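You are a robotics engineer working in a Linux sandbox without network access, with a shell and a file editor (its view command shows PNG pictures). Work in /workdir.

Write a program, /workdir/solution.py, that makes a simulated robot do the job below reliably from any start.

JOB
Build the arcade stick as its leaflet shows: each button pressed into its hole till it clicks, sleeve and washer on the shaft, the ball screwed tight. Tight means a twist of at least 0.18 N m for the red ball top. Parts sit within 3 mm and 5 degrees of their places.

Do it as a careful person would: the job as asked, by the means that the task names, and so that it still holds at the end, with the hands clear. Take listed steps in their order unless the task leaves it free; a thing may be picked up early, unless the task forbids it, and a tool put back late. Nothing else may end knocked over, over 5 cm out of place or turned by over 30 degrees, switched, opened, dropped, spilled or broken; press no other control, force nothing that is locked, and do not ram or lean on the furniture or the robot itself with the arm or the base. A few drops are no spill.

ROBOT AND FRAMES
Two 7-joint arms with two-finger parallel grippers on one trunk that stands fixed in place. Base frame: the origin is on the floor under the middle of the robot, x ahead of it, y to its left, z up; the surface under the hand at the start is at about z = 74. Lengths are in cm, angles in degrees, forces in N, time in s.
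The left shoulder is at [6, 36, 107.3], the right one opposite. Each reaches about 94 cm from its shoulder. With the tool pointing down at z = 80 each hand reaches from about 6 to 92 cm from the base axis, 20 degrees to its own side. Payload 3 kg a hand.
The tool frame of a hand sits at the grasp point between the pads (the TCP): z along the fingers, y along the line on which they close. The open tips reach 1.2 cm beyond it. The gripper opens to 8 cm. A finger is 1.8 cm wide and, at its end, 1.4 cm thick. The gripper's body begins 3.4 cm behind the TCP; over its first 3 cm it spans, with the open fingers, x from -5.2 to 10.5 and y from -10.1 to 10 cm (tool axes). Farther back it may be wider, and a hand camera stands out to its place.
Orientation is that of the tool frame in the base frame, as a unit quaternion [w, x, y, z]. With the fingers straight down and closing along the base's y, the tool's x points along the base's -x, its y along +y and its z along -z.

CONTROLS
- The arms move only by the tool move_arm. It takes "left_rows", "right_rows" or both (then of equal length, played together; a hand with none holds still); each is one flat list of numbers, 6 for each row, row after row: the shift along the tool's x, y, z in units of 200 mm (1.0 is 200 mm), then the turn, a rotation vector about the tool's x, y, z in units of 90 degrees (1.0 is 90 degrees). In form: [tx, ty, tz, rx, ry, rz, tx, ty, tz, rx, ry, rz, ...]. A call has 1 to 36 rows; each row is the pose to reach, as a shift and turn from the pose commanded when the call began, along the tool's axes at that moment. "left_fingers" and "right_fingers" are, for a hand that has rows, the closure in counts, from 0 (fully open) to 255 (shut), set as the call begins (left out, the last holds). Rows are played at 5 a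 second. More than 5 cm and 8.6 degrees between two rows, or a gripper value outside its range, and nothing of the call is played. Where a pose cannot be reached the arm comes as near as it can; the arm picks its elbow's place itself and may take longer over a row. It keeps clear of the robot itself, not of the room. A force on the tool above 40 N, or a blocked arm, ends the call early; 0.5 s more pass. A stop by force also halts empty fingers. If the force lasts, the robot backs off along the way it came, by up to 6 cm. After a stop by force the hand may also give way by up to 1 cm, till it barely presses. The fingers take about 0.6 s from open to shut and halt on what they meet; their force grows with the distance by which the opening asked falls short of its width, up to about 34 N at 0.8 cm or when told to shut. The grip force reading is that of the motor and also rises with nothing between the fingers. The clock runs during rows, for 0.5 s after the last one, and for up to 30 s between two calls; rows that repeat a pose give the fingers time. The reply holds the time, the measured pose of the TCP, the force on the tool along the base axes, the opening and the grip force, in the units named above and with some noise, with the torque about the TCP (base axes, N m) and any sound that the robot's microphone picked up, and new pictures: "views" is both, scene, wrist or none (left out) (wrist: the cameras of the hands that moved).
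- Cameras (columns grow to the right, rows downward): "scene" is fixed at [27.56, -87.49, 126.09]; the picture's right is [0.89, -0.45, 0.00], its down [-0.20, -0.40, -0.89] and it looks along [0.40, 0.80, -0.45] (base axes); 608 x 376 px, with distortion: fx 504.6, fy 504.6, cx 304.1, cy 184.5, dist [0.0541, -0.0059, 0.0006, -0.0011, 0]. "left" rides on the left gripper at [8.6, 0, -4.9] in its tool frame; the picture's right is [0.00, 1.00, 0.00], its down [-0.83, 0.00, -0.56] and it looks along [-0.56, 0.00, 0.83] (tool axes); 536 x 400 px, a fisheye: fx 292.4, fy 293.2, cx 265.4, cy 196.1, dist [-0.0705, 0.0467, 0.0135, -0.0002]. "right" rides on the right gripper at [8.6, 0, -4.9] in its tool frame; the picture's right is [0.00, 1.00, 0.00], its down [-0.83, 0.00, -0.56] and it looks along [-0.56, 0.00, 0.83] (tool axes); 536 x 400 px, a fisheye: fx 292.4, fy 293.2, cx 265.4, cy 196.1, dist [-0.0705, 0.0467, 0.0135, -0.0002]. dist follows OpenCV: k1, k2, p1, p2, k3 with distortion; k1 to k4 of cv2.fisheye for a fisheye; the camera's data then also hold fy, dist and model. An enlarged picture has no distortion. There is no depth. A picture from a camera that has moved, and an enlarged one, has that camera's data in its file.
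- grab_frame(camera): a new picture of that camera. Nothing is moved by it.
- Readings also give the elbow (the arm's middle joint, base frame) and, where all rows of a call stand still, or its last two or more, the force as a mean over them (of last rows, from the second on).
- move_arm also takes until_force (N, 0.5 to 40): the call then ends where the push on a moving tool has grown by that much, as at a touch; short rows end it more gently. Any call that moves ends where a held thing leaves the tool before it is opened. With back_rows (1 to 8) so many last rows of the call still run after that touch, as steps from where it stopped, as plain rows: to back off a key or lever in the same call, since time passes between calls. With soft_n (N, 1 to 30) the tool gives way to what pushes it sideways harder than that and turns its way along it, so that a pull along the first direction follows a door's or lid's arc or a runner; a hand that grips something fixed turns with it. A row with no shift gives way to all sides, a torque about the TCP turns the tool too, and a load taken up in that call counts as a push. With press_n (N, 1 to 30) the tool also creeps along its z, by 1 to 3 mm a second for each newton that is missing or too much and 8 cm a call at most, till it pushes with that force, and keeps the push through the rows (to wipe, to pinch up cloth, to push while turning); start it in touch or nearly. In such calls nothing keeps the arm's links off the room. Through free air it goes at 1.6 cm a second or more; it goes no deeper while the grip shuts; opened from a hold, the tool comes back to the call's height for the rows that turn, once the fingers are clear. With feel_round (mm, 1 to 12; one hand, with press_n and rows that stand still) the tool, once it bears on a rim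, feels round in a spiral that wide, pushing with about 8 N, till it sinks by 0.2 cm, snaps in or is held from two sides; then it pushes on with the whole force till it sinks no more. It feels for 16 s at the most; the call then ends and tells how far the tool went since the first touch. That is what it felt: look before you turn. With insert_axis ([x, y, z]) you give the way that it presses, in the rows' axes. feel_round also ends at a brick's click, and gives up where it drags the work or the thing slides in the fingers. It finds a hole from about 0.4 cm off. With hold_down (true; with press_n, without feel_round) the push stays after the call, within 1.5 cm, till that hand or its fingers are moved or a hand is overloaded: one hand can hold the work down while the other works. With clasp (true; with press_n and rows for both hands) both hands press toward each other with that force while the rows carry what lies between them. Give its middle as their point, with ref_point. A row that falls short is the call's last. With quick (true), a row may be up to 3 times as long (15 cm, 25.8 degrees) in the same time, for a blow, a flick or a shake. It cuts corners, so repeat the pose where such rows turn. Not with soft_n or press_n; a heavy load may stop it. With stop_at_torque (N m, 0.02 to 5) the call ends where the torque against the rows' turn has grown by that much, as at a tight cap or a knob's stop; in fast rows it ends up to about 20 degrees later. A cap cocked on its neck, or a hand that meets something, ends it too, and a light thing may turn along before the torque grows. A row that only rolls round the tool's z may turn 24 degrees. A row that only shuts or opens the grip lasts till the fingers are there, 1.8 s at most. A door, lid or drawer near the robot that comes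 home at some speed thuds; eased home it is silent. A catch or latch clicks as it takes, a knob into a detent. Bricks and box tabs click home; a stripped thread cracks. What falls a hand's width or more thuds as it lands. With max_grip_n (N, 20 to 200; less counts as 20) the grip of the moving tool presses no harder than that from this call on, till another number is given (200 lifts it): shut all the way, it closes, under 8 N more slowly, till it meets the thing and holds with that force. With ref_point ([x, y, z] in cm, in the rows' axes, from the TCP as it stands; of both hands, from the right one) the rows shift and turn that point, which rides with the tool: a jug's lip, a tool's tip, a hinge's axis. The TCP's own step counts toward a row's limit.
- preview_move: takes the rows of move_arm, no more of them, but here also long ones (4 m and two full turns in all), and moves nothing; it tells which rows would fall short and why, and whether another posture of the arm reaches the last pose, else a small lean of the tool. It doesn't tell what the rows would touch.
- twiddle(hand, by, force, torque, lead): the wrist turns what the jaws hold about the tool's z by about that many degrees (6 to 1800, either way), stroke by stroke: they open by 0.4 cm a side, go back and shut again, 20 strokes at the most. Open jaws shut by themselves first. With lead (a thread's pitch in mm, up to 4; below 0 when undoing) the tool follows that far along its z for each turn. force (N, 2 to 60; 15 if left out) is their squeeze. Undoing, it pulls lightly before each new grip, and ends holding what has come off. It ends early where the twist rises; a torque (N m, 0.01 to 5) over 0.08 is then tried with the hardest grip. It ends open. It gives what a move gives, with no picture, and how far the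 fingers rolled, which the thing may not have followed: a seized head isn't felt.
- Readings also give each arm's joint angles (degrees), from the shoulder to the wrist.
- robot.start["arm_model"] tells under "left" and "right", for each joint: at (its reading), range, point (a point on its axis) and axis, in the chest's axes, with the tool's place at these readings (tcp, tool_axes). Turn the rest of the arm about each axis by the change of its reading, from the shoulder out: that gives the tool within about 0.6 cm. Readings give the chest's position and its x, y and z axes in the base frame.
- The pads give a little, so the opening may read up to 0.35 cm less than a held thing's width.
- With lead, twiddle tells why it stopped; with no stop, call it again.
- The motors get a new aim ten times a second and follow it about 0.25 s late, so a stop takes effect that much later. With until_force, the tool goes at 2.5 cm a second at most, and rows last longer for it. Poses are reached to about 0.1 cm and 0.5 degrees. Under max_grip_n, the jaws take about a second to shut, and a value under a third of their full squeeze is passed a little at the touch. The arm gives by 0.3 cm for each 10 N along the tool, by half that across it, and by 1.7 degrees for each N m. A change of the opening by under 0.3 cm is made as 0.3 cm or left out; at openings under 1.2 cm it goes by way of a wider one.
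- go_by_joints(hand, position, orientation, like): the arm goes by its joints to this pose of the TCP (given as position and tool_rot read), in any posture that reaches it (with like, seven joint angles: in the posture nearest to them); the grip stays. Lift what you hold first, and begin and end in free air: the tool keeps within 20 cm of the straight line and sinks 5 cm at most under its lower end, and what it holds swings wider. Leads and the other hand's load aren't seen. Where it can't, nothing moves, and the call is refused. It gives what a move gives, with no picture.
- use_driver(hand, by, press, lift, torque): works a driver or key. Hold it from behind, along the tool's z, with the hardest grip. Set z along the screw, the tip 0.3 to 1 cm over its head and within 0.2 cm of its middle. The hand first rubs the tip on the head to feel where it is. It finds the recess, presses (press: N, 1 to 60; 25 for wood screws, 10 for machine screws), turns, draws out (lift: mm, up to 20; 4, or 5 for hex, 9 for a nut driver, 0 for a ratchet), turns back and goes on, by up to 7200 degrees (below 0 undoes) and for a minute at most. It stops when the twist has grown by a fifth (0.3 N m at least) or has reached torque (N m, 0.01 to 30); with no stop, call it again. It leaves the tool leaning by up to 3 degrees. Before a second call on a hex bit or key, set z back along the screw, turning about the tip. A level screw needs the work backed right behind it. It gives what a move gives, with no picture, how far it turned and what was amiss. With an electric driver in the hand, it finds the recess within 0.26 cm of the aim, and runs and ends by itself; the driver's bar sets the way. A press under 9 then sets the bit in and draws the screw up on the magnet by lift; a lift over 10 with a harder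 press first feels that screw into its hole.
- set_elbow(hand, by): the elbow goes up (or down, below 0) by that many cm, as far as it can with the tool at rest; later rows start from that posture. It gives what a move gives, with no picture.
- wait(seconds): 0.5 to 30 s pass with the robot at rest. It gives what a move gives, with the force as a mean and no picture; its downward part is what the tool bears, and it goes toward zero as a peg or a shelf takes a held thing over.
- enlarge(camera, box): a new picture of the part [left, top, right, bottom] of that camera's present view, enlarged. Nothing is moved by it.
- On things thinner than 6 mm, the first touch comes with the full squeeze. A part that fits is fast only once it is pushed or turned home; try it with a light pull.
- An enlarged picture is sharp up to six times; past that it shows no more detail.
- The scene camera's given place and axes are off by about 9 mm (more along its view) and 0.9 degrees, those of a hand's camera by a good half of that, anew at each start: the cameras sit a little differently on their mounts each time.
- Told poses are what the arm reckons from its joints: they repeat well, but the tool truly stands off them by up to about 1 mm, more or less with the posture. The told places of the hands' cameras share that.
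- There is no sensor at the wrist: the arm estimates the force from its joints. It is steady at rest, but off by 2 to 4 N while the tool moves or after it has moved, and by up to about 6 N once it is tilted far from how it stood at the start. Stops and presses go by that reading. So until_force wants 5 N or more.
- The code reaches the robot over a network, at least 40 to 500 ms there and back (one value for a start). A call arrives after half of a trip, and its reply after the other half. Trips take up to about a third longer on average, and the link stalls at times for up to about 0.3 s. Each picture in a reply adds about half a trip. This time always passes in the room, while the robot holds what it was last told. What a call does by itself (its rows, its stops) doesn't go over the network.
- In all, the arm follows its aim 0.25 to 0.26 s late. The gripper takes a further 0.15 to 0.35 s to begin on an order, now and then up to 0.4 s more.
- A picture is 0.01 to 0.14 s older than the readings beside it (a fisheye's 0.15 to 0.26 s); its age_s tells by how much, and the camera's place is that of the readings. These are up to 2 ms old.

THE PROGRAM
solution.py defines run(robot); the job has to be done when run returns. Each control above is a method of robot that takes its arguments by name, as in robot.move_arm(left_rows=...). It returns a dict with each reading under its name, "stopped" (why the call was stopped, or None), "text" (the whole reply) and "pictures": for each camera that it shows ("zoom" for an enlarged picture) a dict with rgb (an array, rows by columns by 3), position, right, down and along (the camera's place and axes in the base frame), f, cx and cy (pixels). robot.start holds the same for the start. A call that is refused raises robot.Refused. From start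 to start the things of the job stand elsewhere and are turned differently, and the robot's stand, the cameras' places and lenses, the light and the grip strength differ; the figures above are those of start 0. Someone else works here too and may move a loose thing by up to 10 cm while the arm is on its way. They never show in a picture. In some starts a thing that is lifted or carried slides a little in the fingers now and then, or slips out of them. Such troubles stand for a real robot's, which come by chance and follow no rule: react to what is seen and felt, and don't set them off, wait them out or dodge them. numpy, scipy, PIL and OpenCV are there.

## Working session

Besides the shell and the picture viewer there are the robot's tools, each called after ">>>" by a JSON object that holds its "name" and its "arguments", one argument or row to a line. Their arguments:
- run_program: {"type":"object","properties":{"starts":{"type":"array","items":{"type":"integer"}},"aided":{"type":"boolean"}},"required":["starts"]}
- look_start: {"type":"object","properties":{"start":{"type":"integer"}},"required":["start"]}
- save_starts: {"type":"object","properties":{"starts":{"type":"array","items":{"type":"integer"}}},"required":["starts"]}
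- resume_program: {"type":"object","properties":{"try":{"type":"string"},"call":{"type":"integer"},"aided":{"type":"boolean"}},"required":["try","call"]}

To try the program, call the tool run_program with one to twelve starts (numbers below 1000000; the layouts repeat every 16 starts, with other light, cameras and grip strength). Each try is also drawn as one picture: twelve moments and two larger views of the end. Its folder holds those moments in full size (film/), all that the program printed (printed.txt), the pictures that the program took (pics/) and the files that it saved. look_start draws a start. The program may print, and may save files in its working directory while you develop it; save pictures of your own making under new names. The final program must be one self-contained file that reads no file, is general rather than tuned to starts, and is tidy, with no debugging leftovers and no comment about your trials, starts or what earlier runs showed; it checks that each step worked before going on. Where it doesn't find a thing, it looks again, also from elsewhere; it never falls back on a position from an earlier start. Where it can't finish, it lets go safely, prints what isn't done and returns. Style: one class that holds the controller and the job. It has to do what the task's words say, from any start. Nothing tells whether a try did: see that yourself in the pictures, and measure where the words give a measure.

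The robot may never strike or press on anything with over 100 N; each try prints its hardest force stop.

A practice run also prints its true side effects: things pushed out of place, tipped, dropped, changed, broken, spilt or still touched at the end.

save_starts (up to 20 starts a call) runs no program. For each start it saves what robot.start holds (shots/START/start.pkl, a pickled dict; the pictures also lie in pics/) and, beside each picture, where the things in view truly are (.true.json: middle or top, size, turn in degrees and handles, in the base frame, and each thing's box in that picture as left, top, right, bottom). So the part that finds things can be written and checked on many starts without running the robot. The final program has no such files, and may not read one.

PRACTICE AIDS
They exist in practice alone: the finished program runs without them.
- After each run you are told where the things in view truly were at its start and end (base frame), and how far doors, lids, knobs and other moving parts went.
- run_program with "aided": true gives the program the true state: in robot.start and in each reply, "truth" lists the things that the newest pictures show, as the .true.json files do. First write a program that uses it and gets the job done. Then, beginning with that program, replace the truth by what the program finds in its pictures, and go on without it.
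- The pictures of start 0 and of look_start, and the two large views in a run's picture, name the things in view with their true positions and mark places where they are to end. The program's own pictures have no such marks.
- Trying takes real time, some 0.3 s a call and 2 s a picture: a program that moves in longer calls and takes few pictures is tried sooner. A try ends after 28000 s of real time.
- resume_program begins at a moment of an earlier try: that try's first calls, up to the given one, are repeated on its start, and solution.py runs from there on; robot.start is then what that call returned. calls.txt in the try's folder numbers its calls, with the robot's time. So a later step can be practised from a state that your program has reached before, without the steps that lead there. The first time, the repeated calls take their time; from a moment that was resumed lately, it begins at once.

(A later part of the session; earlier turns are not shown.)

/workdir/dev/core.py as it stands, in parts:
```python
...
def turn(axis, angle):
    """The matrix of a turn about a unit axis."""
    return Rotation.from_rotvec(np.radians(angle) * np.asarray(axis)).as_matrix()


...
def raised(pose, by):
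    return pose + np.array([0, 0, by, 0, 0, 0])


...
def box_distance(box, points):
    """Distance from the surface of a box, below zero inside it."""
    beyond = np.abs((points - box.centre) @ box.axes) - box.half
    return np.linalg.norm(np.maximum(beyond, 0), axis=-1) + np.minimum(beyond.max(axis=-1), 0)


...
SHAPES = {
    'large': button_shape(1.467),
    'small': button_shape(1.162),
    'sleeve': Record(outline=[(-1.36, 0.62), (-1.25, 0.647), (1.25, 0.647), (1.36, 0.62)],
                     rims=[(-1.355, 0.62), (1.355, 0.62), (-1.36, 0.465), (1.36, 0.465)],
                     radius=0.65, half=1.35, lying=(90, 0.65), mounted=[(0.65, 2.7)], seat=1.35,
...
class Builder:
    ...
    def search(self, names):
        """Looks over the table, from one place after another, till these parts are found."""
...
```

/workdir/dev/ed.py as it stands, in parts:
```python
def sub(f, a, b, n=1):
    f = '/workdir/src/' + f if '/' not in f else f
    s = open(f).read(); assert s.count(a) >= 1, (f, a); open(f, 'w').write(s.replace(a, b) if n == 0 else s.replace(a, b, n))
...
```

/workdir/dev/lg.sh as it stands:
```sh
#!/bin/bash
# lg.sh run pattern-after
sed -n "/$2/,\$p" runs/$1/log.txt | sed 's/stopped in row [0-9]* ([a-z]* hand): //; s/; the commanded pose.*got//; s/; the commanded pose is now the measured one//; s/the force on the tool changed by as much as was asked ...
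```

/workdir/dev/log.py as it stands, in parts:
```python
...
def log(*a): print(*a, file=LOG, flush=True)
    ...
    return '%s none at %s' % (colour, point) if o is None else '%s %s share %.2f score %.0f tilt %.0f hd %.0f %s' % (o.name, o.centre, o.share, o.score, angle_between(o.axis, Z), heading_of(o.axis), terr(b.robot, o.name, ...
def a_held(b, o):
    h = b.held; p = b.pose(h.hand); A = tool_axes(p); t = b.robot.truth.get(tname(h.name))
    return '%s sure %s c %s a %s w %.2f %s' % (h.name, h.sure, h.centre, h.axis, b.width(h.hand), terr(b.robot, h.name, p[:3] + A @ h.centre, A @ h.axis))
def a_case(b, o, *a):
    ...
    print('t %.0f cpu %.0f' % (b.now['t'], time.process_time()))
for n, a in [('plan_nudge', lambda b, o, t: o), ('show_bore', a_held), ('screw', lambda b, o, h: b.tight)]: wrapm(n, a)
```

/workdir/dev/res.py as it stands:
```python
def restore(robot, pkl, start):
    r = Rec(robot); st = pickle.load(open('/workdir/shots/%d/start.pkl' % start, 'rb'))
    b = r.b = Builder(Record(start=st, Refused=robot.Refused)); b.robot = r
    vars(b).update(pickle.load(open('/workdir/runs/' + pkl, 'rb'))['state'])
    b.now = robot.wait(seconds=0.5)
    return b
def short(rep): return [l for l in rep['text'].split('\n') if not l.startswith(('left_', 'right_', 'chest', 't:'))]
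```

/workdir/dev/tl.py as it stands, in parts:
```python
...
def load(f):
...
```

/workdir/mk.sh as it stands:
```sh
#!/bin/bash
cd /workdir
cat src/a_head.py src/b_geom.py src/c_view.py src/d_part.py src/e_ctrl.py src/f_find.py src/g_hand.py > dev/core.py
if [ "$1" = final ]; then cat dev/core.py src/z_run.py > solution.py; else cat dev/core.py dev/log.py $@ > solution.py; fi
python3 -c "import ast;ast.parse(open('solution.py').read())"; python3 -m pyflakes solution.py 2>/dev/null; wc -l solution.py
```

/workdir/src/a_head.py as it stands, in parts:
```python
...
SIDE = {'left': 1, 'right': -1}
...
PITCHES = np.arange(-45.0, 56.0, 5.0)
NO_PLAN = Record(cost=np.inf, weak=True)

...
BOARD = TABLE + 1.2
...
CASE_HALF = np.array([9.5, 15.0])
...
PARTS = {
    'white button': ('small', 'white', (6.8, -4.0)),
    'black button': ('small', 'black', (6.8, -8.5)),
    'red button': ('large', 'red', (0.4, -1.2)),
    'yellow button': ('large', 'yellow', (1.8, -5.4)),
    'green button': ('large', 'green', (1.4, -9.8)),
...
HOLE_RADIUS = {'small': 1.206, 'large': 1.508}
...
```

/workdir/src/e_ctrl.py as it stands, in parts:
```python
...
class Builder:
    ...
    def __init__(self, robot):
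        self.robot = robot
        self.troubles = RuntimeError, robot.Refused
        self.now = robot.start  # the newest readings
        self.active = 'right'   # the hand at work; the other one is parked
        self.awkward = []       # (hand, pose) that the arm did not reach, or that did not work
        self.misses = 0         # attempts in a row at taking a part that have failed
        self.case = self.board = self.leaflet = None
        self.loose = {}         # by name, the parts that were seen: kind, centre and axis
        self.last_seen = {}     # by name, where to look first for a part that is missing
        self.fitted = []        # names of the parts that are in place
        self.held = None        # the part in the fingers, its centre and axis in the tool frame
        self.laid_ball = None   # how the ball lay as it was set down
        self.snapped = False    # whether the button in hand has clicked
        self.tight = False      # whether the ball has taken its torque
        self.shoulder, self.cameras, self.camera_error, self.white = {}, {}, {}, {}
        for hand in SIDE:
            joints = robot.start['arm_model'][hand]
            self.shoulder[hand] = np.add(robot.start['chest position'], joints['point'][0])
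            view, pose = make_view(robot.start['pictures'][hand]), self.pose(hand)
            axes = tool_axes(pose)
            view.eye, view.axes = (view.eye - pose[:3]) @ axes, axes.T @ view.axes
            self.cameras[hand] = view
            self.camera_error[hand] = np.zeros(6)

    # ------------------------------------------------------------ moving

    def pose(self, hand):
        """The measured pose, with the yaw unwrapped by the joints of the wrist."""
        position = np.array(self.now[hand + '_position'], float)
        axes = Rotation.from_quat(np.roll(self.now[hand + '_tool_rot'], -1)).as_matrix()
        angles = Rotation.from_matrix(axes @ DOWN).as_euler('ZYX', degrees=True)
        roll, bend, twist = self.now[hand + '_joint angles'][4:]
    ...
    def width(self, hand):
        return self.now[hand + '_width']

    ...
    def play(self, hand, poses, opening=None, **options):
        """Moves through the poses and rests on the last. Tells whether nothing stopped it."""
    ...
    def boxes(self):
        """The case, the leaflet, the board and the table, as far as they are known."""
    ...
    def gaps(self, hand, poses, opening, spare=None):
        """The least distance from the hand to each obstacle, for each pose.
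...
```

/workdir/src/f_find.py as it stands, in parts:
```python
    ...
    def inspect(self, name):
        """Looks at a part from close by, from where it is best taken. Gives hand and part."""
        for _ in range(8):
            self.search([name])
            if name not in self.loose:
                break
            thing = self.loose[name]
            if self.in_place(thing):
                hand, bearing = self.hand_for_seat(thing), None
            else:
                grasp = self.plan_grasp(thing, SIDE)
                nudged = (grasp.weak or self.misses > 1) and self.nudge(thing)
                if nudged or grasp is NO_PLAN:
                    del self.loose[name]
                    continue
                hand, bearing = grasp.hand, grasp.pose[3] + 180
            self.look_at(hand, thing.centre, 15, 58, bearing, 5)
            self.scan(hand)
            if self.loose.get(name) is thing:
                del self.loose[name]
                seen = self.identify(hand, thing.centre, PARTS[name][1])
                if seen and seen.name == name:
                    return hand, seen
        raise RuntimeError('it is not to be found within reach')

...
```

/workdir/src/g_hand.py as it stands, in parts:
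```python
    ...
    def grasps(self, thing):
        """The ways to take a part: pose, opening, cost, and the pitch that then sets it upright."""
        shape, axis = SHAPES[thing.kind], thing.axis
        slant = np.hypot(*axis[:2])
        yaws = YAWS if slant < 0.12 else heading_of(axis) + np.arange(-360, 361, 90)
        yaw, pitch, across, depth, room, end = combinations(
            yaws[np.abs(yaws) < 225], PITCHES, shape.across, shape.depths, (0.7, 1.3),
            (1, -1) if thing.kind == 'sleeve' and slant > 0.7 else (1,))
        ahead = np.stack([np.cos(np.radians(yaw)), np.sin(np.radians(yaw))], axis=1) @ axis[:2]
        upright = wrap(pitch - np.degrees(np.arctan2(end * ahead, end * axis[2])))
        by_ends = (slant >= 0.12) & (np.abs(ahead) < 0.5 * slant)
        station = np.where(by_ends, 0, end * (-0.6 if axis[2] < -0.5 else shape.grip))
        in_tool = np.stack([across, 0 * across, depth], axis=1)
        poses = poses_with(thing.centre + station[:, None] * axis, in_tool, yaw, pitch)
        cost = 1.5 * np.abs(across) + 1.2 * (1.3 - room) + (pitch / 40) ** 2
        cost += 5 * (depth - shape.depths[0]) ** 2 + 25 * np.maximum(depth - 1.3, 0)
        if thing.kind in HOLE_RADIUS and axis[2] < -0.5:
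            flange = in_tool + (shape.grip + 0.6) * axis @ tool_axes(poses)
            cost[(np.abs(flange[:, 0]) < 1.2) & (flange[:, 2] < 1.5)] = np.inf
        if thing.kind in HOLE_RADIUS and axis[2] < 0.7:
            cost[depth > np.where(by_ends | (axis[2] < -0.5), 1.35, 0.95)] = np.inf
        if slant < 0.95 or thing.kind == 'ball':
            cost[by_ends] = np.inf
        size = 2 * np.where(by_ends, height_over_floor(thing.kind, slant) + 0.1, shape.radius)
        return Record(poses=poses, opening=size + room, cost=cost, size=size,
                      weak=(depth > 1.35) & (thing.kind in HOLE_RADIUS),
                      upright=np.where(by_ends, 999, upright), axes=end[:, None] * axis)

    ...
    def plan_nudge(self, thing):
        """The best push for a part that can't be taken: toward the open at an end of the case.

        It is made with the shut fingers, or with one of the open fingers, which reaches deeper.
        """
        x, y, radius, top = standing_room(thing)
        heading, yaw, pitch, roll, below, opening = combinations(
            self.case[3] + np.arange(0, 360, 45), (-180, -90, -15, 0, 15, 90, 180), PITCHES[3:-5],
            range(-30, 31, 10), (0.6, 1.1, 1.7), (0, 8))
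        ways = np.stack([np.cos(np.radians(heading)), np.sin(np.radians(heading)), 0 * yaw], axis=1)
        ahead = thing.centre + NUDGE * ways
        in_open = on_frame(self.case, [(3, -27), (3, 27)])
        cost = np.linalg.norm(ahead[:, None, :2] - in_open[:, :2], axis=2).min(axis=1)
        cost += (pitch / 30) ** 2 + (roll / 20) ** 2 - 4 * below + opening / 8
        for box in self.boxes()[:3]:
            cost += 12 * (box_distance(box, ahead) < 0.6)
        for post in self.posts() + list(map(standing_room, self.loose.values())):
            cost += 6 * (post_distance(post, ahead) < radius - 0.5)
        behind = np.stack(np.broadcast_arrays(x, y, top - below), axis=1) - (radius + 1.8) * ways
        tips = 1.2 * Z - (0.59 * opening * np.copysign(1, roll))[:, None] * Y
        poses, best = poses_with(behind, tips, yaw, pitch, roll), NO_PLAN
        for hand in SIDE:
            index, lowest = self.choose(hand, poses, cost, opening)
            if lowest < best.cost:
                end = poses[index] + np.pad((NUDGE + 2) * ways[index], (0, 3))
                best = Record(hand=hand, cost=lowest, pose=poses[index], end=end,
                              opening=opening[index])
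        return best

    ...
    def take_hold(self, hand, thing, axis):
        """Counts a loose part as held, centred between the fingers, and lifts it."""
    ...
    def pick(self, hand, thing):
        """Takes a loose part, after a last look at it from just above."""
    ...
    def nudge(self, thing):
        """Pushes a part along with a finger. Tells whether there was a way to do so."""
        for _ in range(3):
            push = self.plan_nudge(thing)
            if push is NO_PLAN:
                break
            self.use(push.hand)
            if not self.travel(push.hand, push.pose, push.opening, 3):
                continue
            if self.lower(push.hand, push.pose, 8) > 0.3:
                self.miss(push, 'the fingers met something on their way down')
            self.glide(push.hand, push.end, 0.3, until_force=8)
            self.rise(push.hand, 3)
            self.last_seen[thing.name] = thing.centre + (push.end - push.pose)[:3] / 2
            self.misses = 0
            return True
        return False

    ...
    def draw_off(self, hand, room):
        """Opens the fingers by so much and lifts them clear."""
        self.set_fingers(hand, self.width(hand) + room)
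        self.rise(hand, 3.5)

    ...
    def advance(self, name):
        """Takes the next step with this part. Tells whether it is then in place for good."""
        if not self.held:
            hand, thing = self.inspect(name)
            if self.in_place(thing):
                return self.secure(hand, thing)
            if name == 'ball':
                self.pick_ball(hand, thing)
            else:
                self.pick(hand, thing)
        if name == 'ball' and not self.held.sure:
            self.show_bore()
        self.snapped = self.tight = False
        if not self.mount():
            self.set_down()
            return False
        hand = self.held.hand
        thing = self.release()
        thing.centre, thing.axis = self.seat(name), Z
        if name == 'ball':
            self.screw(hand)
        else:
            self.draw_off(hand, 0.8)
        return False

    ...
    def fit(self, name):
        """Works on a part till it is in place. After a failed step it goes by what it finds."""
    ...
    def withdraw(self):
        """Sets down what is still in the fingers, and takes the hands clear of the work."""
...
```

```bash
cd /workdir && dev/lg.sh 033_start211 "." 45 200 | sed 's/namespace.*pose=array//; s/end=.*//'
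```

```text
264 #4 p1 identify yellow button [85.15  6.43 75.21] share 0.90 score 98 tilt 0 hd 45 ERR [-0.15 -0.07 -0.09] tilt 0/0
264 #4 p1 plan_nudge ([  84.77,   14.42,   77.48, -180.  ,   10.  ,  -10.  ]), 
275 #7 p1 lower left goal [  84.77   14.42   77.48 -180.     10.    -10.  ] short 0.01 F [ 1.9  0.6 -0.8]
283 #13 p3 identify yellow button [85.11  5.14 75.2 ] share 0.88 score 95 tilt 0 hd -106 ERR [-0.19 -0.06 -0.1 ] tilt 0/0
283 #13 p3 plan_nudge ([  84.56,   13.13,   77.93, -180.  ,   15.  ,  -10.  ]), 
294 #16 p3 lower left goal [  84.56   13.13   77.93 -180.     15.    -10.  ] short 0.02 F [ 0.7  0.8 -0.1]
304 #22 p5 identify yellow button [85.19  0.96 75.2 ] share 0.90 score 98 tilt 0 hd 89 ERR [-0.11 -0.04 -0.1 ] tilt 0/0
304 #22 p5 plan_nudge ([  84.64,    8.95,   77.94, -180.  ,   15.  ,  -10.  ]), 
315 #25 p5 lower left goal [  84.64    8.95   77.94 -180.     15.    -10.  ] short 0.05 F [ 1.   2.1 -0.7]
328 #33 p7 identify yellow button [85.34  0.92 75.24] share 0.86 score 94 tilt 0 hd -5 ERR [ 0.04 -0.08 -0.06] tilt 0/0
328 #33 p7 plan_nudge ([  84.42,    0.98,   79.33, -180.  ,   15.  ,   30.  ]), 
346 #38 p7 lower left goal [  84.42    0.98   79.33 -180.     15.     30.  ] short -0.01 F [ 1.   1.6 -2. ]
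362 #46 p9 identify yellow button [85.36 -0.97 75.25] share 0.90 score 102 tilt 0 hd -14 ERR [-0.04 -0.17 -0.05] tilt 0/0
362 #46 p9 plan_nudge ([ 84.44,  -0.91,  79.33,   0.  , -15.  , -30.  ]), 
382 #51 p9 lower left goal [ 84.44  -0.91  79.33   0.   -15.   -30.  ] short 0.01 F [ 1.6  1.5 -1. ]
396 #59 p11 identify yellow button [85.35 -0.97 75.24] share 0.88 score 97 tilt 0 hd -20 ERR [-0.05 -0.17 -0.06] tilt 0/0
396 #59 p11 plan_nudge ([ 84.43,  -0.91,  79.33,   0.  , -15.  , -30.  ]), 
414 #64 p11 lower left goal [ 84.43  -0.91  79.33   0.   -15.   -30.  ] short 0.04 F [ 2.4  0.4 -0.9]
428 #72 p13 identify yellow button [85.35 -0.96 75.24] share 0.85 score 92 tilt 0 hd 1 ERR [-0.05 -0.16 -0.06] tilt 0/0
428 #72 p13 plan_nudge ([ 84.43,  -0.9 ,  79.32,   0.  , -15.  , -30.  ]), 
447 #77 p13 lower left goal [ 84.43  -0.9   79.32   0.   -15.   -30.  ] short 0.02 F [ 0.5  1.6 -1.1]
460 #85 p15 identify yellow button [85.35 -0.96 75.25] share 0.87 score 95 tilt 0 hd -20 ERR [-0.05 -0.16 -0.05] tilt 0/0
460 #85 p15 plan_nudge ([ 84.43,  -0.9 ,  79.33,   0.  , -15.  , -30.  ]), 
479 #90 p15 lower left goal [ 84.43  -0.9   79.33   0.   -15.   -30.  ] short 0.06 F [ 2.   1.2 -1.3]
494 #99 p17 identify yellow button [85.34 -0.97 75.26] share 0.88 score 96 tilt 0 hd -16 ERR [-0.06 -0.17 -0.04] tilt 0/0
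494 #99 p17 plan_nudge ([ 84.42,  -0.9 ,  79.35,   0.  , -15.  , -30.  ]), 
512 #104 p17 lower left goal [ 84.42  -0.9   79.35   0.   -15.   -30.  ] short -0.07 F [ 0.8  0.7 -2.5]
526 #112 p19 identify yellow button [85.33 -0.96 75.24] share 0.87 score 95 tilt 0 hd -16 ERR [-0.07 -0.16 -0.06] tilt 0/0
526 #112 p19 plan_nudge ([ 84.41,  -0.9 ,  79.32,   0.  , -15.  , -30.  ]), 
544 #117 p19 lower left goal [ 84.41  -0.9   79.32   0.   -15.   -30.  ] short -0.08 F [ 0.5  1.  -0.9]
558 #125 p21 identify yellow button [85.35 -0.97 75.26] share 0.86 score 93 tilt 0 hd 4 ERR [-0.05 -0.17 -0.04] tilt 0/0
558 #125 p21 plan_nudge ([ 84.43,  -0.91,  79.34,   0.  , -15.  , -30.  ]), 
577 #130 p21 lower left goal [ 84.43  -0.91  79.34   0.   -15.   -30.  ] short -0.01 F [1.1 1.  0.2]
591 #138 p23 identify yellow button [85.34 -0.96 75.24] share 0.87 score 96 tilt 0 hd -11 ERR [-0.06 -0.16 -0.06] tilt 0/0
591 #138 p23 plan_nudge ([ 84.42,  -0.89,  79.33,   0.  , -15.  , -30.  ]), 
610 #143 p23 lower left goal [ 84.42  -0.89  79.33   0.   -15.   -30.  ] short -0.02 F [ 0.   1.1 -1.7]
624 #151 p25 identify yellow button [85.35 -0.95 75.25] share 0.87 score 95 tilt 0 hd -16 ERR [-0.05 -0.15 -0.05] tilt 0/0
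624 #151 p25 plan_nudge ([ 84.44,  -0.88,  79.33,   0.  , -15.  , -30.  ]), 
642 #156 p25 lower left goal [ 84.44  -0.88  79.33   0.   -15.   -30.  ] short 0.09 F [ 0.9  0.5 -1.1]
656 #164 p27 identify yellow button [85.34 -0.94 75.24] share 0.87 score 95 tilt 0 hd -18 ERR [-0.06 -0.14 -0.06] tilt 0/0
656 #164 p27 plan_nudge ([ 84.42,  -0.88,  79.32,   0.  , -15.  , -30.  ]), 
674 #169 p27 lower left goal [ 84.42  -0.88  79.32   0.   -15.   -30.  ] short 0.05 F [0.9 0.  0. ]
688 #177 p29 identify yellow button [85.32 -0.94 75.24] share 0.87 score 95 tilt 0 hd -17 ERR [-0.08 -0.14 -0.06] tilt 0/0
688 #177 p29 plan_nudge ([ 84.41,  -0.88,  79.33,   0.  , -15.  , -30.  ]), 
705 #182 p29 lower left goal [ 84.41  -0.88  79.33   0.   -15.   -30.  ] short 0.01 F [-0.1  0.1 -1.8]
```

```bash
cd /workdir && sed 's/stopped in row \([0-9]*\) ([a-z]* hand): /row \1 /; s/; the commanded pose.*got//; s/; the commanded pose is now the measured one//; s/the force on the tool changed by as much as was asked/FORCE/; s/namespace(hand=//; s/cost=np.float64//; s/array//g; s/np.float64//g; s/  */ /g' runs/033_start211/log.txt | grep -v " scan \|identify" | cut -c1-230 | head -24
```

```text
264 #4 p1 plan_nudge 'left', (25.699309950368665), pose=([ 84.77, 14.42, 77.48, -180. , 10. , -10. ]), end=([ 84.84, 7.42, 77.48, -180. , 10. , -10. ]), opening=(8.0))
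275 #7 p1 lower left goal [ 84.77 14.42 77.48 -180. 10. -10. ] short 0.01 F [ 1.9 0.6 -0.8]
283 #13 p3 plan_nudge 'left', (25.3146497452627), pose=([ 84.56, 13.13, 77.93, -180. , 15. , -10. ]), end=([ 84.63, 6.13, 77.93, -180. , 15. , -10. ]), opening=(8.0))
294 #16 p3 lower left goal [ 84.56 13.13 77.93 -180. 15. -10. ] short 0.02 F [ 0.7 0.8 -0.1]
304 #22 p5 plan_nudge 'left', (24.683912297934988), pose=([ 84.64, 8.95, 77.94, -180. , 15. , -10. ]), end=([ 84.71, 1.95, 77.94, -180. , 15. , -10. ]), opening=(8.0))
315 #25 p5 lower left goal [ 84.64 8.95 77.94 -180. 15. -10. ] short 0.05 F [ 1. 2.1 -0.7]
328 #33 p7 plan_nudge 'left', (25.55773047385901), pose=([ 84.42, 0.98, 79.33, -180. , 15. , 30. ]), end=([ 84.5 , -6.02, 79.33, -180. , 15. , 30. ]), opening=(8.0))
346 #38 p7 lower left goal [ 84.42 0.98 79.33 -180. 15. 30. ] short -0.01 F [ 1. 1.6 -2. ]
362 #46 p9 plan_nudge 'left', (28.394329992969517), pose=([ 84.44, -0.91, 79.33, 0. , -15. , -30. ]), end=([ 84.52, -7.91, 79.33, 0. , -15. , -30. ]), opening=(8.0))
382 #51 p9 lower left goal [ 84.44 -0.91 79.33 0. -15. -30. ] short 0.01 F [ 1.6 1.5 -1. ]
396 #59 p11 plan_nudge 'left', (27.843867007261068), pose=([ 84.43, -0.91, 79.33, 0. , -15. , -30. ]), end=([ 84.51, -7.91, 79.33, 0. , -15. , -30. ]), opening=(8.0))
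414 #64 p11 lower left goal [ 84.43 -0.91 79.33 0. -15. -30. ] short 0.04 F [ 2.4 0.4 -0.9]
428 #72 p13 plan_nudge 'left', (27.94211367734166), pose=([ 84.43, -0.9 , 79.32, 0. , -15. , -30. ]), end=([ 84.51, -7.9 , 79.32, 0. , -15. , -30. ]), opening=(8.0))
447 #77 p13 lower left goal [ 84.43 -0.9 79.32 0. -15. -30. ] short 0.02 F [ 0.5 1.6 -1.1]
460 #85 p15 plan_nudge 'left', (27.79919720377119), pose=([ 84.43, -0.9 , 79.33, 0. , -15. , -30. ]), end=([ 84.51, -7.9 , 79.33, 0. , -15. , -30. ]), opening=(8.0))
479 #90 p15 lower left goal [ 84.43 -0.9 79.33 0. -15. -30. ] short 0.06 F [ 2. 1.2 -1.3]
494 #99 p17 plan_nudge 'left', (27.613166381840134), pose=([ 84.42, -0.9 , 79.35, 0. , -15. , -30. ]), end=([ 84.5 , -7.9 , 79.35, 0. , -15. , -30. ]), opening=(8.0))
512 #104 p17 lower left goal [ 84.42 -0.9 79.35 0. -15. -30. ] short -0.07 F [ 0.8 0.7 -2.5]
526 #112 p19 plan_nudge 'left', (27.94325037050306), pose=([ 84.41, -0.9 , 79.32, 0. , -15. , -30. ]), end=([ 84.49, -7.9 , 79.32, 0. , -15. , -30. ]), opening=(8.0))
544 #117 p19 lower left goal [ 84.41 -0.9 79.32 0. -15. -30. ] short -0.08 F [ 0.5 1. -0.9]
558 #125 p21 plan_nudge 'left', (27.682115456172177), pose=([ 84.43, -0.91, 79.34, 0. , -15. , -30. ]), end=([ 84.51, -7.91, 79.34, 0. , -15. , -30. ]), opening=(8.0))
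577 #130 p21 lower left goal [ 84.43 -0.91 79.34 0. -15. -30. ] short -0.01 F [1.1 1. 0.2]
591 #138 p23 plan_nudge 'left', (27.869660858006906), pose=([ 84.42, -0.89, 79.33, 0. , -15. , -30. ]), end=([ 84.5 , -7.89, 79.33, 0. , -15. , -30. ]), opening=(8.0))
610 #143 p23 lower left goal [ 84.42 -0.89 79.33 0. -15. -30. ] short -0.02 F [ 0. 1.1 -1.7]
```

View /workdir/runs/033_start211/film.png

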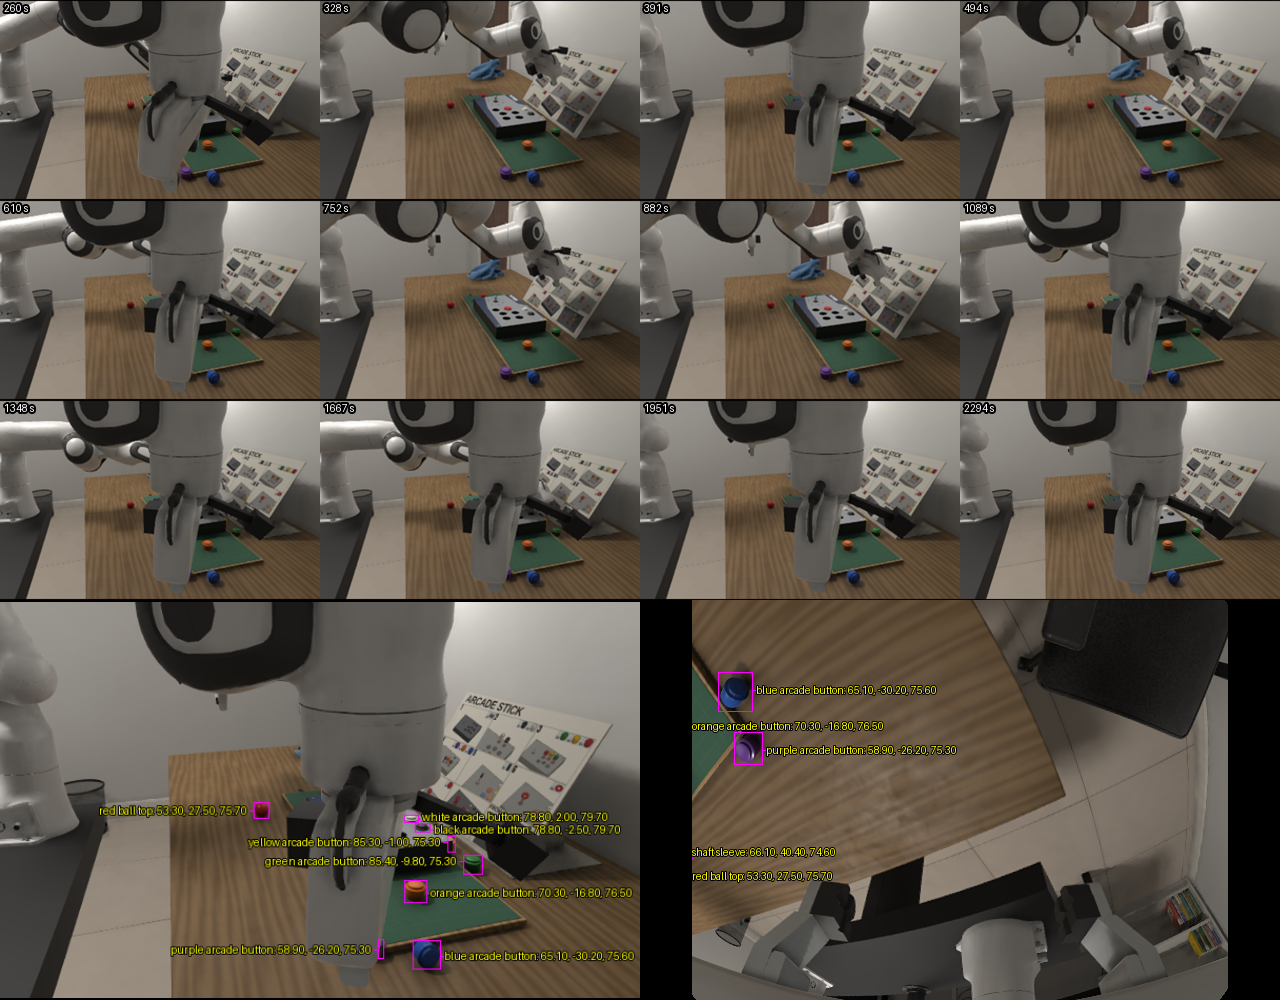

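```bash
cd /workdir && python3 - <<'EOF'
import re,glob
for f in sorted(glob.glob('runs/0[23]*/log.txt')):
    L=open(f).read().split('\n')
    for i,l in enumerate(L):
        m=re.search(r' pick (left|right) \[([^\]]*)\] (\w+ button) sure \w+ c \[([^\]]*)\] a \[([^\]]*)\] w ([\d.]+)',l)
        if m:
            c=[float(x) for x in m[4].split()];a=[float(x) for x in m[5].split()];p=[float(x) for x in m[2].split()]
            d=c[2]+0.65*a[2]
            if p[0]>80 and a[2]<-0.8 and d>1.0:
                nxt=[x for x in L[i+1:i+14] if 'slipped' in x or ' mount True' in x]
                print(f[5:18],m[3][:6],m[1],p[:2],'yaw %.0f pitch %.0f d %.2f w %s'%(p[3],p[4],d,m[6]), 'SLIP' if nxt and 'slipped' in nxt[0] else 'ok')
    for l in L:
        if 'slipped' in l and ('pick raised' in l): print('   ',f[5:18],l[:70])
EOF
grep -h "plan_nudge\|identify white" runs/030*/log.txt | sed 's/namespace(hand=//; s/cost=np.float64//; s/array//g; s/np.float64//g; s/  */ /g' | cut -c1-200 | head -20
```

```text
021_start19/l yellow left [84.7, 6.43] yaw -180 pitch 15 d 1.38 w 2.34 ok
021_start19/l green  right [85.44, -9.76] yaw 180 pitch 15 d 1.34 w 3.15 ok
021_start21/l white  left [85.68, 9.96] yaw -180 pitch 15 d 1.28 w 2.55 ok
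    024_start46/l 519 #370 pick raised RuntimeError('it slipped out of the fingers')
024_start51/l yellow left [84.52, 6.52] yaw -180 pitch 15 d 1.63 w 2.34 ok
024_start51/l green  right [85.04, -9.86] yaw 180 pitch 15 d 1.34 w 3.15 ok
028_start101/ white  left [85.64, 9.93] yaw -180 pitch 15 d 1.31 w 2.55 ok
    031_start202/ 200 #134 pick raised RuntimeError('it slipped out of the fingers')
031_start211/ yellow left [84.78, 6.48] yaw -180 pitch 15 d 1.58 w 2.31 ok
031_start211/ green  right [84.67, -9.85] yaw 180 pitch 10 d 1.36 w 3.13 ok
031_start213/ white  left [85.66, 9.97] yaw -180 pitch 15 d 1.30 w 2.54 ok
032_start211/ yellow left [84.77, 6.45] yaw -180 pitch 15 d 1.37 w 2.35 ok
032_start211/ green  right [84.74, -9.84] yaw 180 pitch 10 d 1.33 w 3.16 ok
138 #0 p-1 plan_nudge 'right', (25.537821677915314), pose=([ 84.3 , -8.96, 78.16, 180. , 15. , 10. ]), end=([ 84.28, -15.96, 78.16, 180. , 15. , 10. ]), opening=(8.0))
154 #9 p1 identify white button [ 85.17 -10.3 75.31] share 0.78 score 72 tilt 83 hd -13 ERR [-0.23 -0.1 0.01] tilt 83/83
154 #9 p1 plan_nudge 'right', (21.7458618483216), pose=([ 84.66, -11.14, 78.17, 180. , 15. , 10. ]), end=([ 84.64, -18.14, 78.17, 180. , 15. , 10. ]), opening=(8.0))
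172 #18 p3 identify white button [ 85.38 -12.99 75.31] share 0.79 score 73 tilt 83 hd -7 ERR [-0.22 -0.09 0.01] tilt 83/83
172 #18 p3 plan_nudge 'right', (18.820387592113864), pose=([ 84.87, -13.83, 78.17, 180. , 15. , 10. ]), end=([ 84.86, -20.83, 78.17, 180. , 15. , 10. ]), opening=(8.0))
189 #27 p5 identify white button [ 85.56 -15.01 75.32] share 0.79 score 74 tilt 83 hd 6 ERR [-0.24 -0.11 0.02] tilt 83/83
189 #27 p5 plan_nudge 'right', (16.955403504321463), pose=([ 85.36, -16.13, 77.43, 180. , 10. , 0. ]), end=([ 85.34, -23.13, 77.43, 180. , 10. , 0. ]), opening=(8.0))
207 #36 p7 identify white button [ 85.55 -16.98 75.32] share 0.79 score 75 tilt 83 hd 2 ERR [-0.25 -0.08 0.02] tilt 83/83
207 #36 p7 plan_nudge 'right', (15.229003686756897), pose=([ 85.35, -18.1 , 77.42, 180. , 10. , 0. ]), end=([ 85.34, -25.1 , 77.42, 180. , 10. , 0. ]), opening=(8.0))
225 #45 p9 identify white button [ 85.65 -19.42 75.3 ] share 0.78 score 73 tilt 83 hd -0 ERR [-0.15 -0.02 0. ] tilt 83/83
225 #45 p9 plan_nudge 'right', (13.503262068532939), pose=([ 85.31, -20.27, 77.7 , 180. , 10. , 10. ]), end=([ 85.3 , -27.27, 77.7 , 180. , 10. , 10. ]), opening=(8.0))
243 #55 p11 identify white button [ 85.45 -22.69 75.3 ] share 0.77 score 71 tilt 83 hd -12 ERR [-0.25 -0.09 0. ] tilt 83/83
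247 #59 p13 identify white button [ 85.53 -22.68 75.35] share 0.75 score 65 tilt 83 hd -13 ERR [-0.17 -0.08 0.05] tilt 83/83
278 #77 p17 identify white button [ 51.05 -13.15 75.33] share 0.81 score 67 tilt 83 hd -89 ERR [-0.05 -0.05 0.03] tilt 83/83
308 #97 p22 identify white button [78.68 -7.94 79.82] share 0.86 score 64 tilt 0 hd 105 ERR [-0.12 0.06 0.02] tilt 0/0
```

```bash
cd /workdir && ls runs | tail -8; tail -12 runs/030*/solution.py 2>/dev/null; ls runs/030* | head -12; head -3 runs/030*/calls.txt | cut -c1-200; cat dev/ed.py
```

```text
031_start206
031_start207
031_start211
031_start212
031_start213
031_start214
032_start211
033_start211
    r = Rec(robot); st = pickle.load(open('/workdir/shots/%d/start.pkl' % start, 'rb'))
    b = r.b = Builder(Record(start=st, Refused=robot.Refused)); b.robot = r
    vars(b).update(pickle.load(open('/workdir/runs/' + pkl, 'rb'))['state'])
    b.now = robot.wait(seconds=0.5)
    return b
def short(rep): return [l for l in rep['text'].split('\n') if not l.startswith(('left_', 'right_', 'chest', 't:'))]
def run(robot):
    b = restore(robot, '028_start101/p033_track_case_w.pkl', 101 % 16 + 48)
    b.robot.start = pickle.load(open('/workdir/shots/53/start.pkl', 'rb'))
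    try: b.fit('white button'); b.fit('black button')
    except Exception as e: print(traceback.format_exc()[-600:])
    b.withdraw()
calls.txt
film
film.png
log.txt
p000_scan_w.pkl
p001_identify_z.pkl
p002_scan_w.pkl
p003_identify_z.pkl
p004_scan_w.pkl
p005_identify_z.pkl
p006_scan_w.pkl
p007_identify_z.pkl
1 2.5 s preview_move
2 5.7 s move_arm
3 5.9 s preview_move
def sub(f, a, b, n=1):
    f = '/workdir/src/' + f if '/' not in f else f
    s = open(f).read(); assert s.count(a) >= 1, (f, a); open(f, 'w').write(s.replace(a, b) if n == 0 else s.replace(a, b, n))
def between(f, a, b, new):
    f = '/workdir/src/' + f if '/' not in f else f
    s = open(f).read(); i = s.index(a); j = s.index(b, i) if b else len(s); open(f, 'w').write(s[:i] + new + s[j:])
```

```bash
cd /workdir && awk '$2>134 && $2<140' runs/028_start101/calls.txt | cut -c1-80; head -2 runs/030*/log.txt | cut -c1-80; python3 - <<'EOF'
exec(open('dev/ed.py').read())
sub('a_head.py', "NO_PLAN = Record(cost=np.inf, weak=True)", "NO_PLAN = Record(cost=np.inf)")
sub('e_ctrl.py', "        self.laid_ball = None   # how the ball lay as it was set down\n",
 "        self.laid_ball = None   # how the ball lay as it was set down\n        self.last_push = None   # the plan of the latest nudge\n")
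sub('f_find.py', """                nudged = (grasp.weak or self.misses > 1) and self.nudge(thing)
""", """                nudged = (grasp is NO_PLAN or self.misses > 1) and self.nudge(thing)
""")
sub('g_hand.py', "weak=(depth > 1.35) & (thing.kind in HOLE_RADIUS),", "weak=(depth > 1.2) & (thing.kind in HOLE_RADIUS),")
sub('g_hand.py', "tips = 1.2 * Z - (0.59 * opening * np.copysign(1, roll))[:, None] * Y", "tips = 1.2 * Z - np.copysign(opening / 2, roll)[:, None] * Y")
sub('g_hand.py', """                best = Record(hand=hand, cost=lowest, pose=poses[index], end=end,
                              opening=opening[index])""", """                best = Record(hand=hand, cost=lowest, pose=poses[index], end=end,
                              opening=opening[index], centre=thing.centre)""")
sub('g_hand.py', '''        """Pushes a part along with a finger. Tells whether there was a way to do so."""
''', '''        """Pushes a part along with a finger. Tells whether there was a way to do so."""
        if self.last_push and np.linalg.norm(thing.centre - self.last_push.centre) < 0.6:
            self.awkward.append((self.last_push.hand, self.last_push.pose))
''')
sub('g_hand.py', """            self.misses = 0
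            return True
        return False
""", """            self.last_push, self.misses = push, 0
            return True
        return False
""")
sub('g_hand.py', """        self.misses = 0
        self.take_hold(hand, thing, grasp.axis)
""", """        self.misses = 0
        if not (grasp.weak and self.slide(hand, thing)):
            self.take_hold(hand, thing, grasp.axis)

    def slide(self, hand, thing):
        \"\"\"Draws a part that only the fingertips have got along the case, and lets it go there.

        The arm reaches lower on its own side. Tells whether there was room to do so.
        \"\"\"
        way = SIDE[hand] * turn(Z, self.board[3]) @ Y
        shifts = np.arange(CASE_HALF[1] + 7 - (thing.centre - self.case[:3]) @ way)[:, None] * way
        if len(shifts) < 4 or thing.centre[2] > BOARD + 1:
            return False
        poses = raised(self.pose(hand), 0.2) + np.pad(shifts, ((0, 0), (0, 3)))
        clear = self.gaps(hand, poses, self.width(hand) + 1, thing).min(axis=1) > 0
        for box in self.boxes()[:3]:
            clear &= box_distance(box, thing.centre + shifts) > 0.8 * SHAPES[thing.kind].radius
        count = np.append(clear, False).argmin()
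        if count < 4:
            return False
        self.play(hand, np.vstack([poses[:count], raised(poses[count - 1], -0.2)]), until_force=8)
        thing.centre = thing.centre + (self.pose(hand) - poses[0])[:3] * (1, 1, 0)
        self.last_seen[thing.name] = thing.centre
        self.draw_off(hand, 1)
        return True
""")
sub('g_hand.py', """                self.pick(hand, thing)
        if name == 'ball' and not self.held.sure:""", """                self.pick(hand, thing)
        if not self.held:
            return False
        if name == 'ball' and not self.held.sure:""")
sub('/workdir/dev/log.py', "def a_held(b, o):\n", "def a_held(b, o):\n    if not b.held: return 'nothing held'\n")
sub('/workdir/dev/log.py', "('show_bore', a_held)", "('show_bore', a_held), ('slide', lambda b, o, h, t: '%s %s' % (o, t.centre))")
EOF
cat > dev/x.py <<'EOF'
def run(robot):
    b = restore(robot, '031_start211/p052_identify_z.pkl', 51)
    b.robot.start = pickle.load(open('/workdir/shots/51/start.pkl', 'rb'))
    b.fitted = list(PARTS)[:3]; b.loose.pop('red button', None)
    try: b.fit('yellow button'); b.fit('green button')
    except Exception as e: print(traceback.format_exc()[-600:])
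    b.withdraw()
EOF
./mk.sh dev/res.py dev/x.py
```

```text
82 134.5 s move_arm
83 134.7 s grab_frame
84 135.3 s enlarge
85 136.2 s grab_frame
86 136.4 s grab_frame
138 #0 p-1 plan_nudge namespace(hand='right', cost=np.float64(25.537821677915314
144 #3 p-1 lower right goal [ 84.3   -8.96  78.16 180.    15.    10.  ] short 0.
1897 solution.py
```

>>> {"name": "resume_program", "arguments": {
  "try": "031_start211",
  "call": 161,
  "aided": true
}}

```text
start 211: the program ran to its end; ended at 417 s after 89 calls; force stops 0; side effects: none; picture: runs/034_start211/film.png
truly, at the start (base frame, cm): shaft sleeve middle [66.1, 40.4, 74.6], turned -180.0 degrees; red dust washer middle [71.5, 34.0, 76.5], turned -90.0 degrees; red arcade button middle [57.6, -19.9, 75.3], turned -46.0 degrees; yellow arcade button middle [85.3, 6.5, 75.3], turned 102.0 degrees; green arcade button middle [85.4, -9.8, 75.3], turned -23.0 degrees; blue arcade button middle [65.1, -30.2, 75.6], turned -3.0 degrees; orange arcade button middle [70.3, -16.8, 76.5], turned -5.0 degrees; purple arcade button middle [58.9, -26.2, 75.3], turned 158.0 degrees; white arcade button middle [81.6, 43.7, 75.3], turned -140.0 degrees; black arcade button middle [68.3, 43.4, 75.3], turned -143.0 degrees; red ball top middle [53.3, 27.5, 75.7], turned -91.0 degrees; arcade stick case middle [72.0, 6.0, 79.5], turned -90.0 degrees
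truly, at the end (base frame, cm): red arcade button middle [72.4, 4.8, 79.7], turned -46.0 degrees; yellow arcade button middle [73.8, 0.6, 79.7], turned 71.0 degrees; green arcade button middle [73.4, -3.8, 79.7], turned -93.0 degrees; blue arcade button middle [65.1, -30.2, 75.6], turned -3.0 degrees; orange arcade button middle [70.3, -16.8, 76.5], turned -5.0 degrees; purple arcade button middle [58.9, -26.2, 75.3], turned 158.0 degrees; white arcade button middle [78.8, 2.0, 79.7], turned -139.0 degrees; black arcade button middle [78.8, -2.5, 79.7], turned -78.0 degrees
```

```bash
cd /workdir && dev/lg.sh 034_start211 "." 70 180 | grep -v "lower\|track\|touch\|stopped"; cat > dev/x.py <<'EOF'
def run(robot):
    b = restore(robot, '028_start101/p033_track_case_w.pkl', 101 % 16 + 48)
    b.robot.start = pickle.load(open('/workdir/shots/53/start.pkl', 'rb'))
    try: b.fit('white button')
    except Exception as e: print(traceback.format_exc()[-600:])
    b.withdraw()
EOF
grep -n "p33 \|p32 \|p34 " runs/028_start101/log.txt | cut -c1-160; ./mk.sh dev/res.py dev/x.py
```

```text
264 #4 p1 identify yellow button [85.15  6.43 75.22] share 0.90 score 98 tilt 0 hd 44 ERR [-0.15 -0.07 -0.08] tilt 0/0
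271 #8 p3 identify yellow button [85.16  6.51 75.15] share 0.86 score 89 tilt 0 hd 59 ERR [-0.14  0.01 -0.15] tilt 0/0
276 #11 p4 has_moved False
295 #16 p4 slide True [85.04 27.47 75.15]
295 #16 p4 pick left [  84.67   27.5    80.57 -179.66   14.93   -0.07] nothing held
303 #20 p6 identify yellow button [85.03 27.56 75.18] share 0.83 score 89 tilt 0 hd 122 ERR [-0.17  0.06 -0.12] tilt 0/0
307 #23 p7 has_moved False
314 #26 p7 pick left [84.94 27.56 79.19  0.33 -5.04  0.21] yellow button sure True c [0.06 0.   1.01] a [-0.09  0.   -1.  ] w 3.13 ERR [-0.13 -0.04 -0.12] tilt 0/0
322 #32 p9 look_at_held yellow button sure True c [0.08 0.05 1.06] a [-0.09  0.   -1.  ] w 3.13 ERR [-0.13  0.12 -0.2 ] tilt 0/0
326 #34 p9 mount True
332 #40 p11 identify yellow button [73.7   0.65 79.68] share 0.86 score 79 tilt 1 hd 45 ERR [-0.1   0.05 -0.12] tilt 1/0
342 #44 p11 press 
342 #44 p11 fit ======= yellow button cpu 10
353 #50 p13 identify green button [85.39 -9.86 75.24] share 0.81 score 81 tilt 0 hd 150 ERR [-0.01 -0.06 -0.06] tilt 0/0
359 #53 p14 has_moved False
371 #58 p14 slide True [ 85.41 -14.87  75.24]
371 #58 p14 pick right [ 84.79 -14.88  80.59 180.01   9.98   0.12] nothing held
375 #62 p16 identify green button [ 85.35 -14.89  75.29] share 0.78 score 79 tilt 0 hd 162 ERR [-0.05 -0.09 -0.01] tilt 0/0
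380 #65 p17 has_moved False
386 #68 p17 pick right [ 85.22 -14.86  79.61 179.85  15.06  -0.25] green button sure True c [-0.24  0.    1.33] a [ 0.26 -0.   -0.97] w 3.20 ERR [-0.06 -0.05 -0.03] tilt 0/0
393 #74 p19 look_at_held green button sure True c [-0.29  0.06  1.35] a [ 0.26 -0.01 -0.96] w 3.20 ERR [-0.07  0.02 -0.09] tilt 0/0
397 #76 p19 mount True
404 #82 p21 identify green button [73.35 -3.77 79.87] share 0.78 score 67 tilt 1 hd 105 ERR [-0.05  0.03  0.07] tilt 1/0
413 #86 p21 press 
413 #86 p21 fit ======= green button cpu 19
29:134 #84 p32 identify white button [84.81 -8.11 75.3 ] share 0.77 score 70 tilt 83 hd -20 ERR [-0.29 -0.11  0.  ] tilt 83/83
30:134 #84 p32 scan right 11
31:134 #85 p33 track_case True [71.91 -4.02 80.21 -0.09] ERR [-0.09 -0.02]
32:134 #86 p34 scan right 11
1896 solution.py
```

>>> {"name": "resume_program", "arguments": {
  "try": "028_start101",
  "call": 86,
  "aided": true
}}

```text
start 101: the program ran to its end; ended at 320 s after 103 calls; force stops 0; side effects: none; picture: runs/035_start101/film.png
truly, at the start (base frame, cm): shaft sleeve middle [78.1, 30.3, 75.4], turned -165.0 degrees; red dust washer middle [71.5, 24.0, 76.5], turned -90.0 degrees; red arcade button middle [61.0, -32.9, 76.5], turned 87.0 degrees; yellow arcade button middle [55.9, -29.6, 75.3], turned -71.0 degrees; green arcade button middle [69.1, -39.5, 75.3], turned 102.0 degrees; blue arcade button middle [86.3, -36.0, 75.6], turned -81.0 degrees; orange arcade button middle [58.4, -1.2, 75.3], turned -23.0 degrees; purple arcade button middle [75.6, -31.2, 76.5], turned 90.0 degrees; white arcade button middle [85.6, 10.0, 75.3], turned 167.0 degrees; black arcade button middle [58.2, 18.0, 75.3], turned 5.0 degrees; red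 ball top middle [54.2, 25.0, 75.7], turned 5.0 degrees; arcade stick case middle [72.0, -4.0, 79.5], turned -90.0 degrees; arcade stick board middle [72.0, -4.0, 75.4], turned -90.0 degrees
truly, at the end (base frame, cm): shaft sleeve middle [78.1, 30.3, 75.4], turned -165.0 degrees; red dust washer middle [71.5, 24.0, 76.5], turned -90.0 degrees; red arcade button middle [61.0, -32.9, 76.5], turned 87.0 degrees; yellow arcade button middle [55.9, -29.6, 75.3], turned -71.0 degrees; green arcade button middle [69.1, -39.5, 75.3], turned 102.0 degrees; blue arcade button middle [86.3, -36.0, 75.6], turned -81.0 degrees; orange arcade button middle [58.4, -1.2, 75.3], turned -23.0 degrees; purple arcade button middle [75.6, -31.2, 76.5], turned 90.0 degrees; white arcade button middle [78.8, -8.0, 79.7], turned 158.0 degrees; black arcade button middle [58.2, 18.0, 75.3], turned 5.0 degrees; red ball top middle [54.2, 25.0, 75.7], turned 5.0 degrees
```

```bash
cd /workdir && cat runs/035_start101/printed.txt; grep -h "plan_nudge\|identify white\|raised\|slide" runs/035*/log.txt | sed 's/namespace(hand=//; s/cost=np.float64//; s/array//g; s/np.float64//g; s/  */ /g; s/end=.*//' | cut -c1-150 | head -30; awk 'length>100' src/*.py; ./mk.sh
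```

```text
138 #0 p-1 plan_nudge 'right', (24.800812533201587), pose=([ 84.51, -8.52, 77.38, 180. , 15. , 0. ]), 
155 #9 p1 identify white button [ 85.28 -10.78 75.31] share 0.78 score 72 tilt 83 hd -18 ERR [-0.22 -0.08 0.01] tilt 83/83
155 #9 p1 plan_nudge 'right', (20.952105298268375), pose=([ 84.8 , -10.91, 78.05, 180. , 15. , 10. ]), 
173 #18 p3 identify white button [ 85.87 -13.28 75.29] share 0.77 score 70 tilt 83 hd -10 ERR [-0.23 -0.08 -0.01] tilt 83/83
173 #18 p3 plan_nudge 'right', (18.752781415958246), pose=([ 85.39, -13.42, 78.03, 180. , 15. , 10. ]), 
190 #27 p5 identify white button [ 86.05 -15.53 75.29] share 0.77 score 72 tilt 83 hd -6 ERR [-0.15 -0.03 -0.01] tilt 83/83
190 #27 p5 plan_nudge 'right', (16.451542309932243), pose=([ 85.85, -15.94, 77.4 , 180. , 10. , 0. ]), 
208 #36 p7 identify white button [ 85.84 -17.99 75.32] share 0.78 score 74 tilt 83 hd -4 ERR [-0.16 -0.09 0.02] tilt 83/83
208 #36 p7 plan_nudge 'right', (13.446386413819871), pose=([ 85.52, -18.13, 77.59, 180. , 10. , 10. ]), 
224 #45 p9 identify white button [ 85.82 -19.21 75.32] share 0.77 score 72 tilt 83 hd -3 ERR [-0.18 -0.01 0.02] tilt 83/83
224 #45 p9 plan_nudge 'right', (12.202507448084948), pose=([ 85.51, -19.34, 77.59, 180. , 10. , 10. ]), 
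242 #54 p11 identify white button [ 85.58 -23.86 75.32] share 0.78 score 73 tilt 83 hd -8 ERR [-0.22 -0.06 0.02] tilt 83/83
247 #58 p13 identify white button [ 85.68 -23.87 75.32] share 0.79 score 71 tilt 83 hd -8 ERR [-0.12 -0.07 0.02] tilt 83/83
278 #76 p17 identify white button [ 50.98 -13.26 75.34] share 0.82 score 67 tilt 83 hd -90 ERR [-0.12 0.04 0.04] tilt 83/83
308 #96 p22 identify white button [78.67 -7.98 79.81] share 0.86 score 64 tilt 0 hd 109 ERR [-0.13 0.02 0.01] tilt 0/0
1883 solution.py
```

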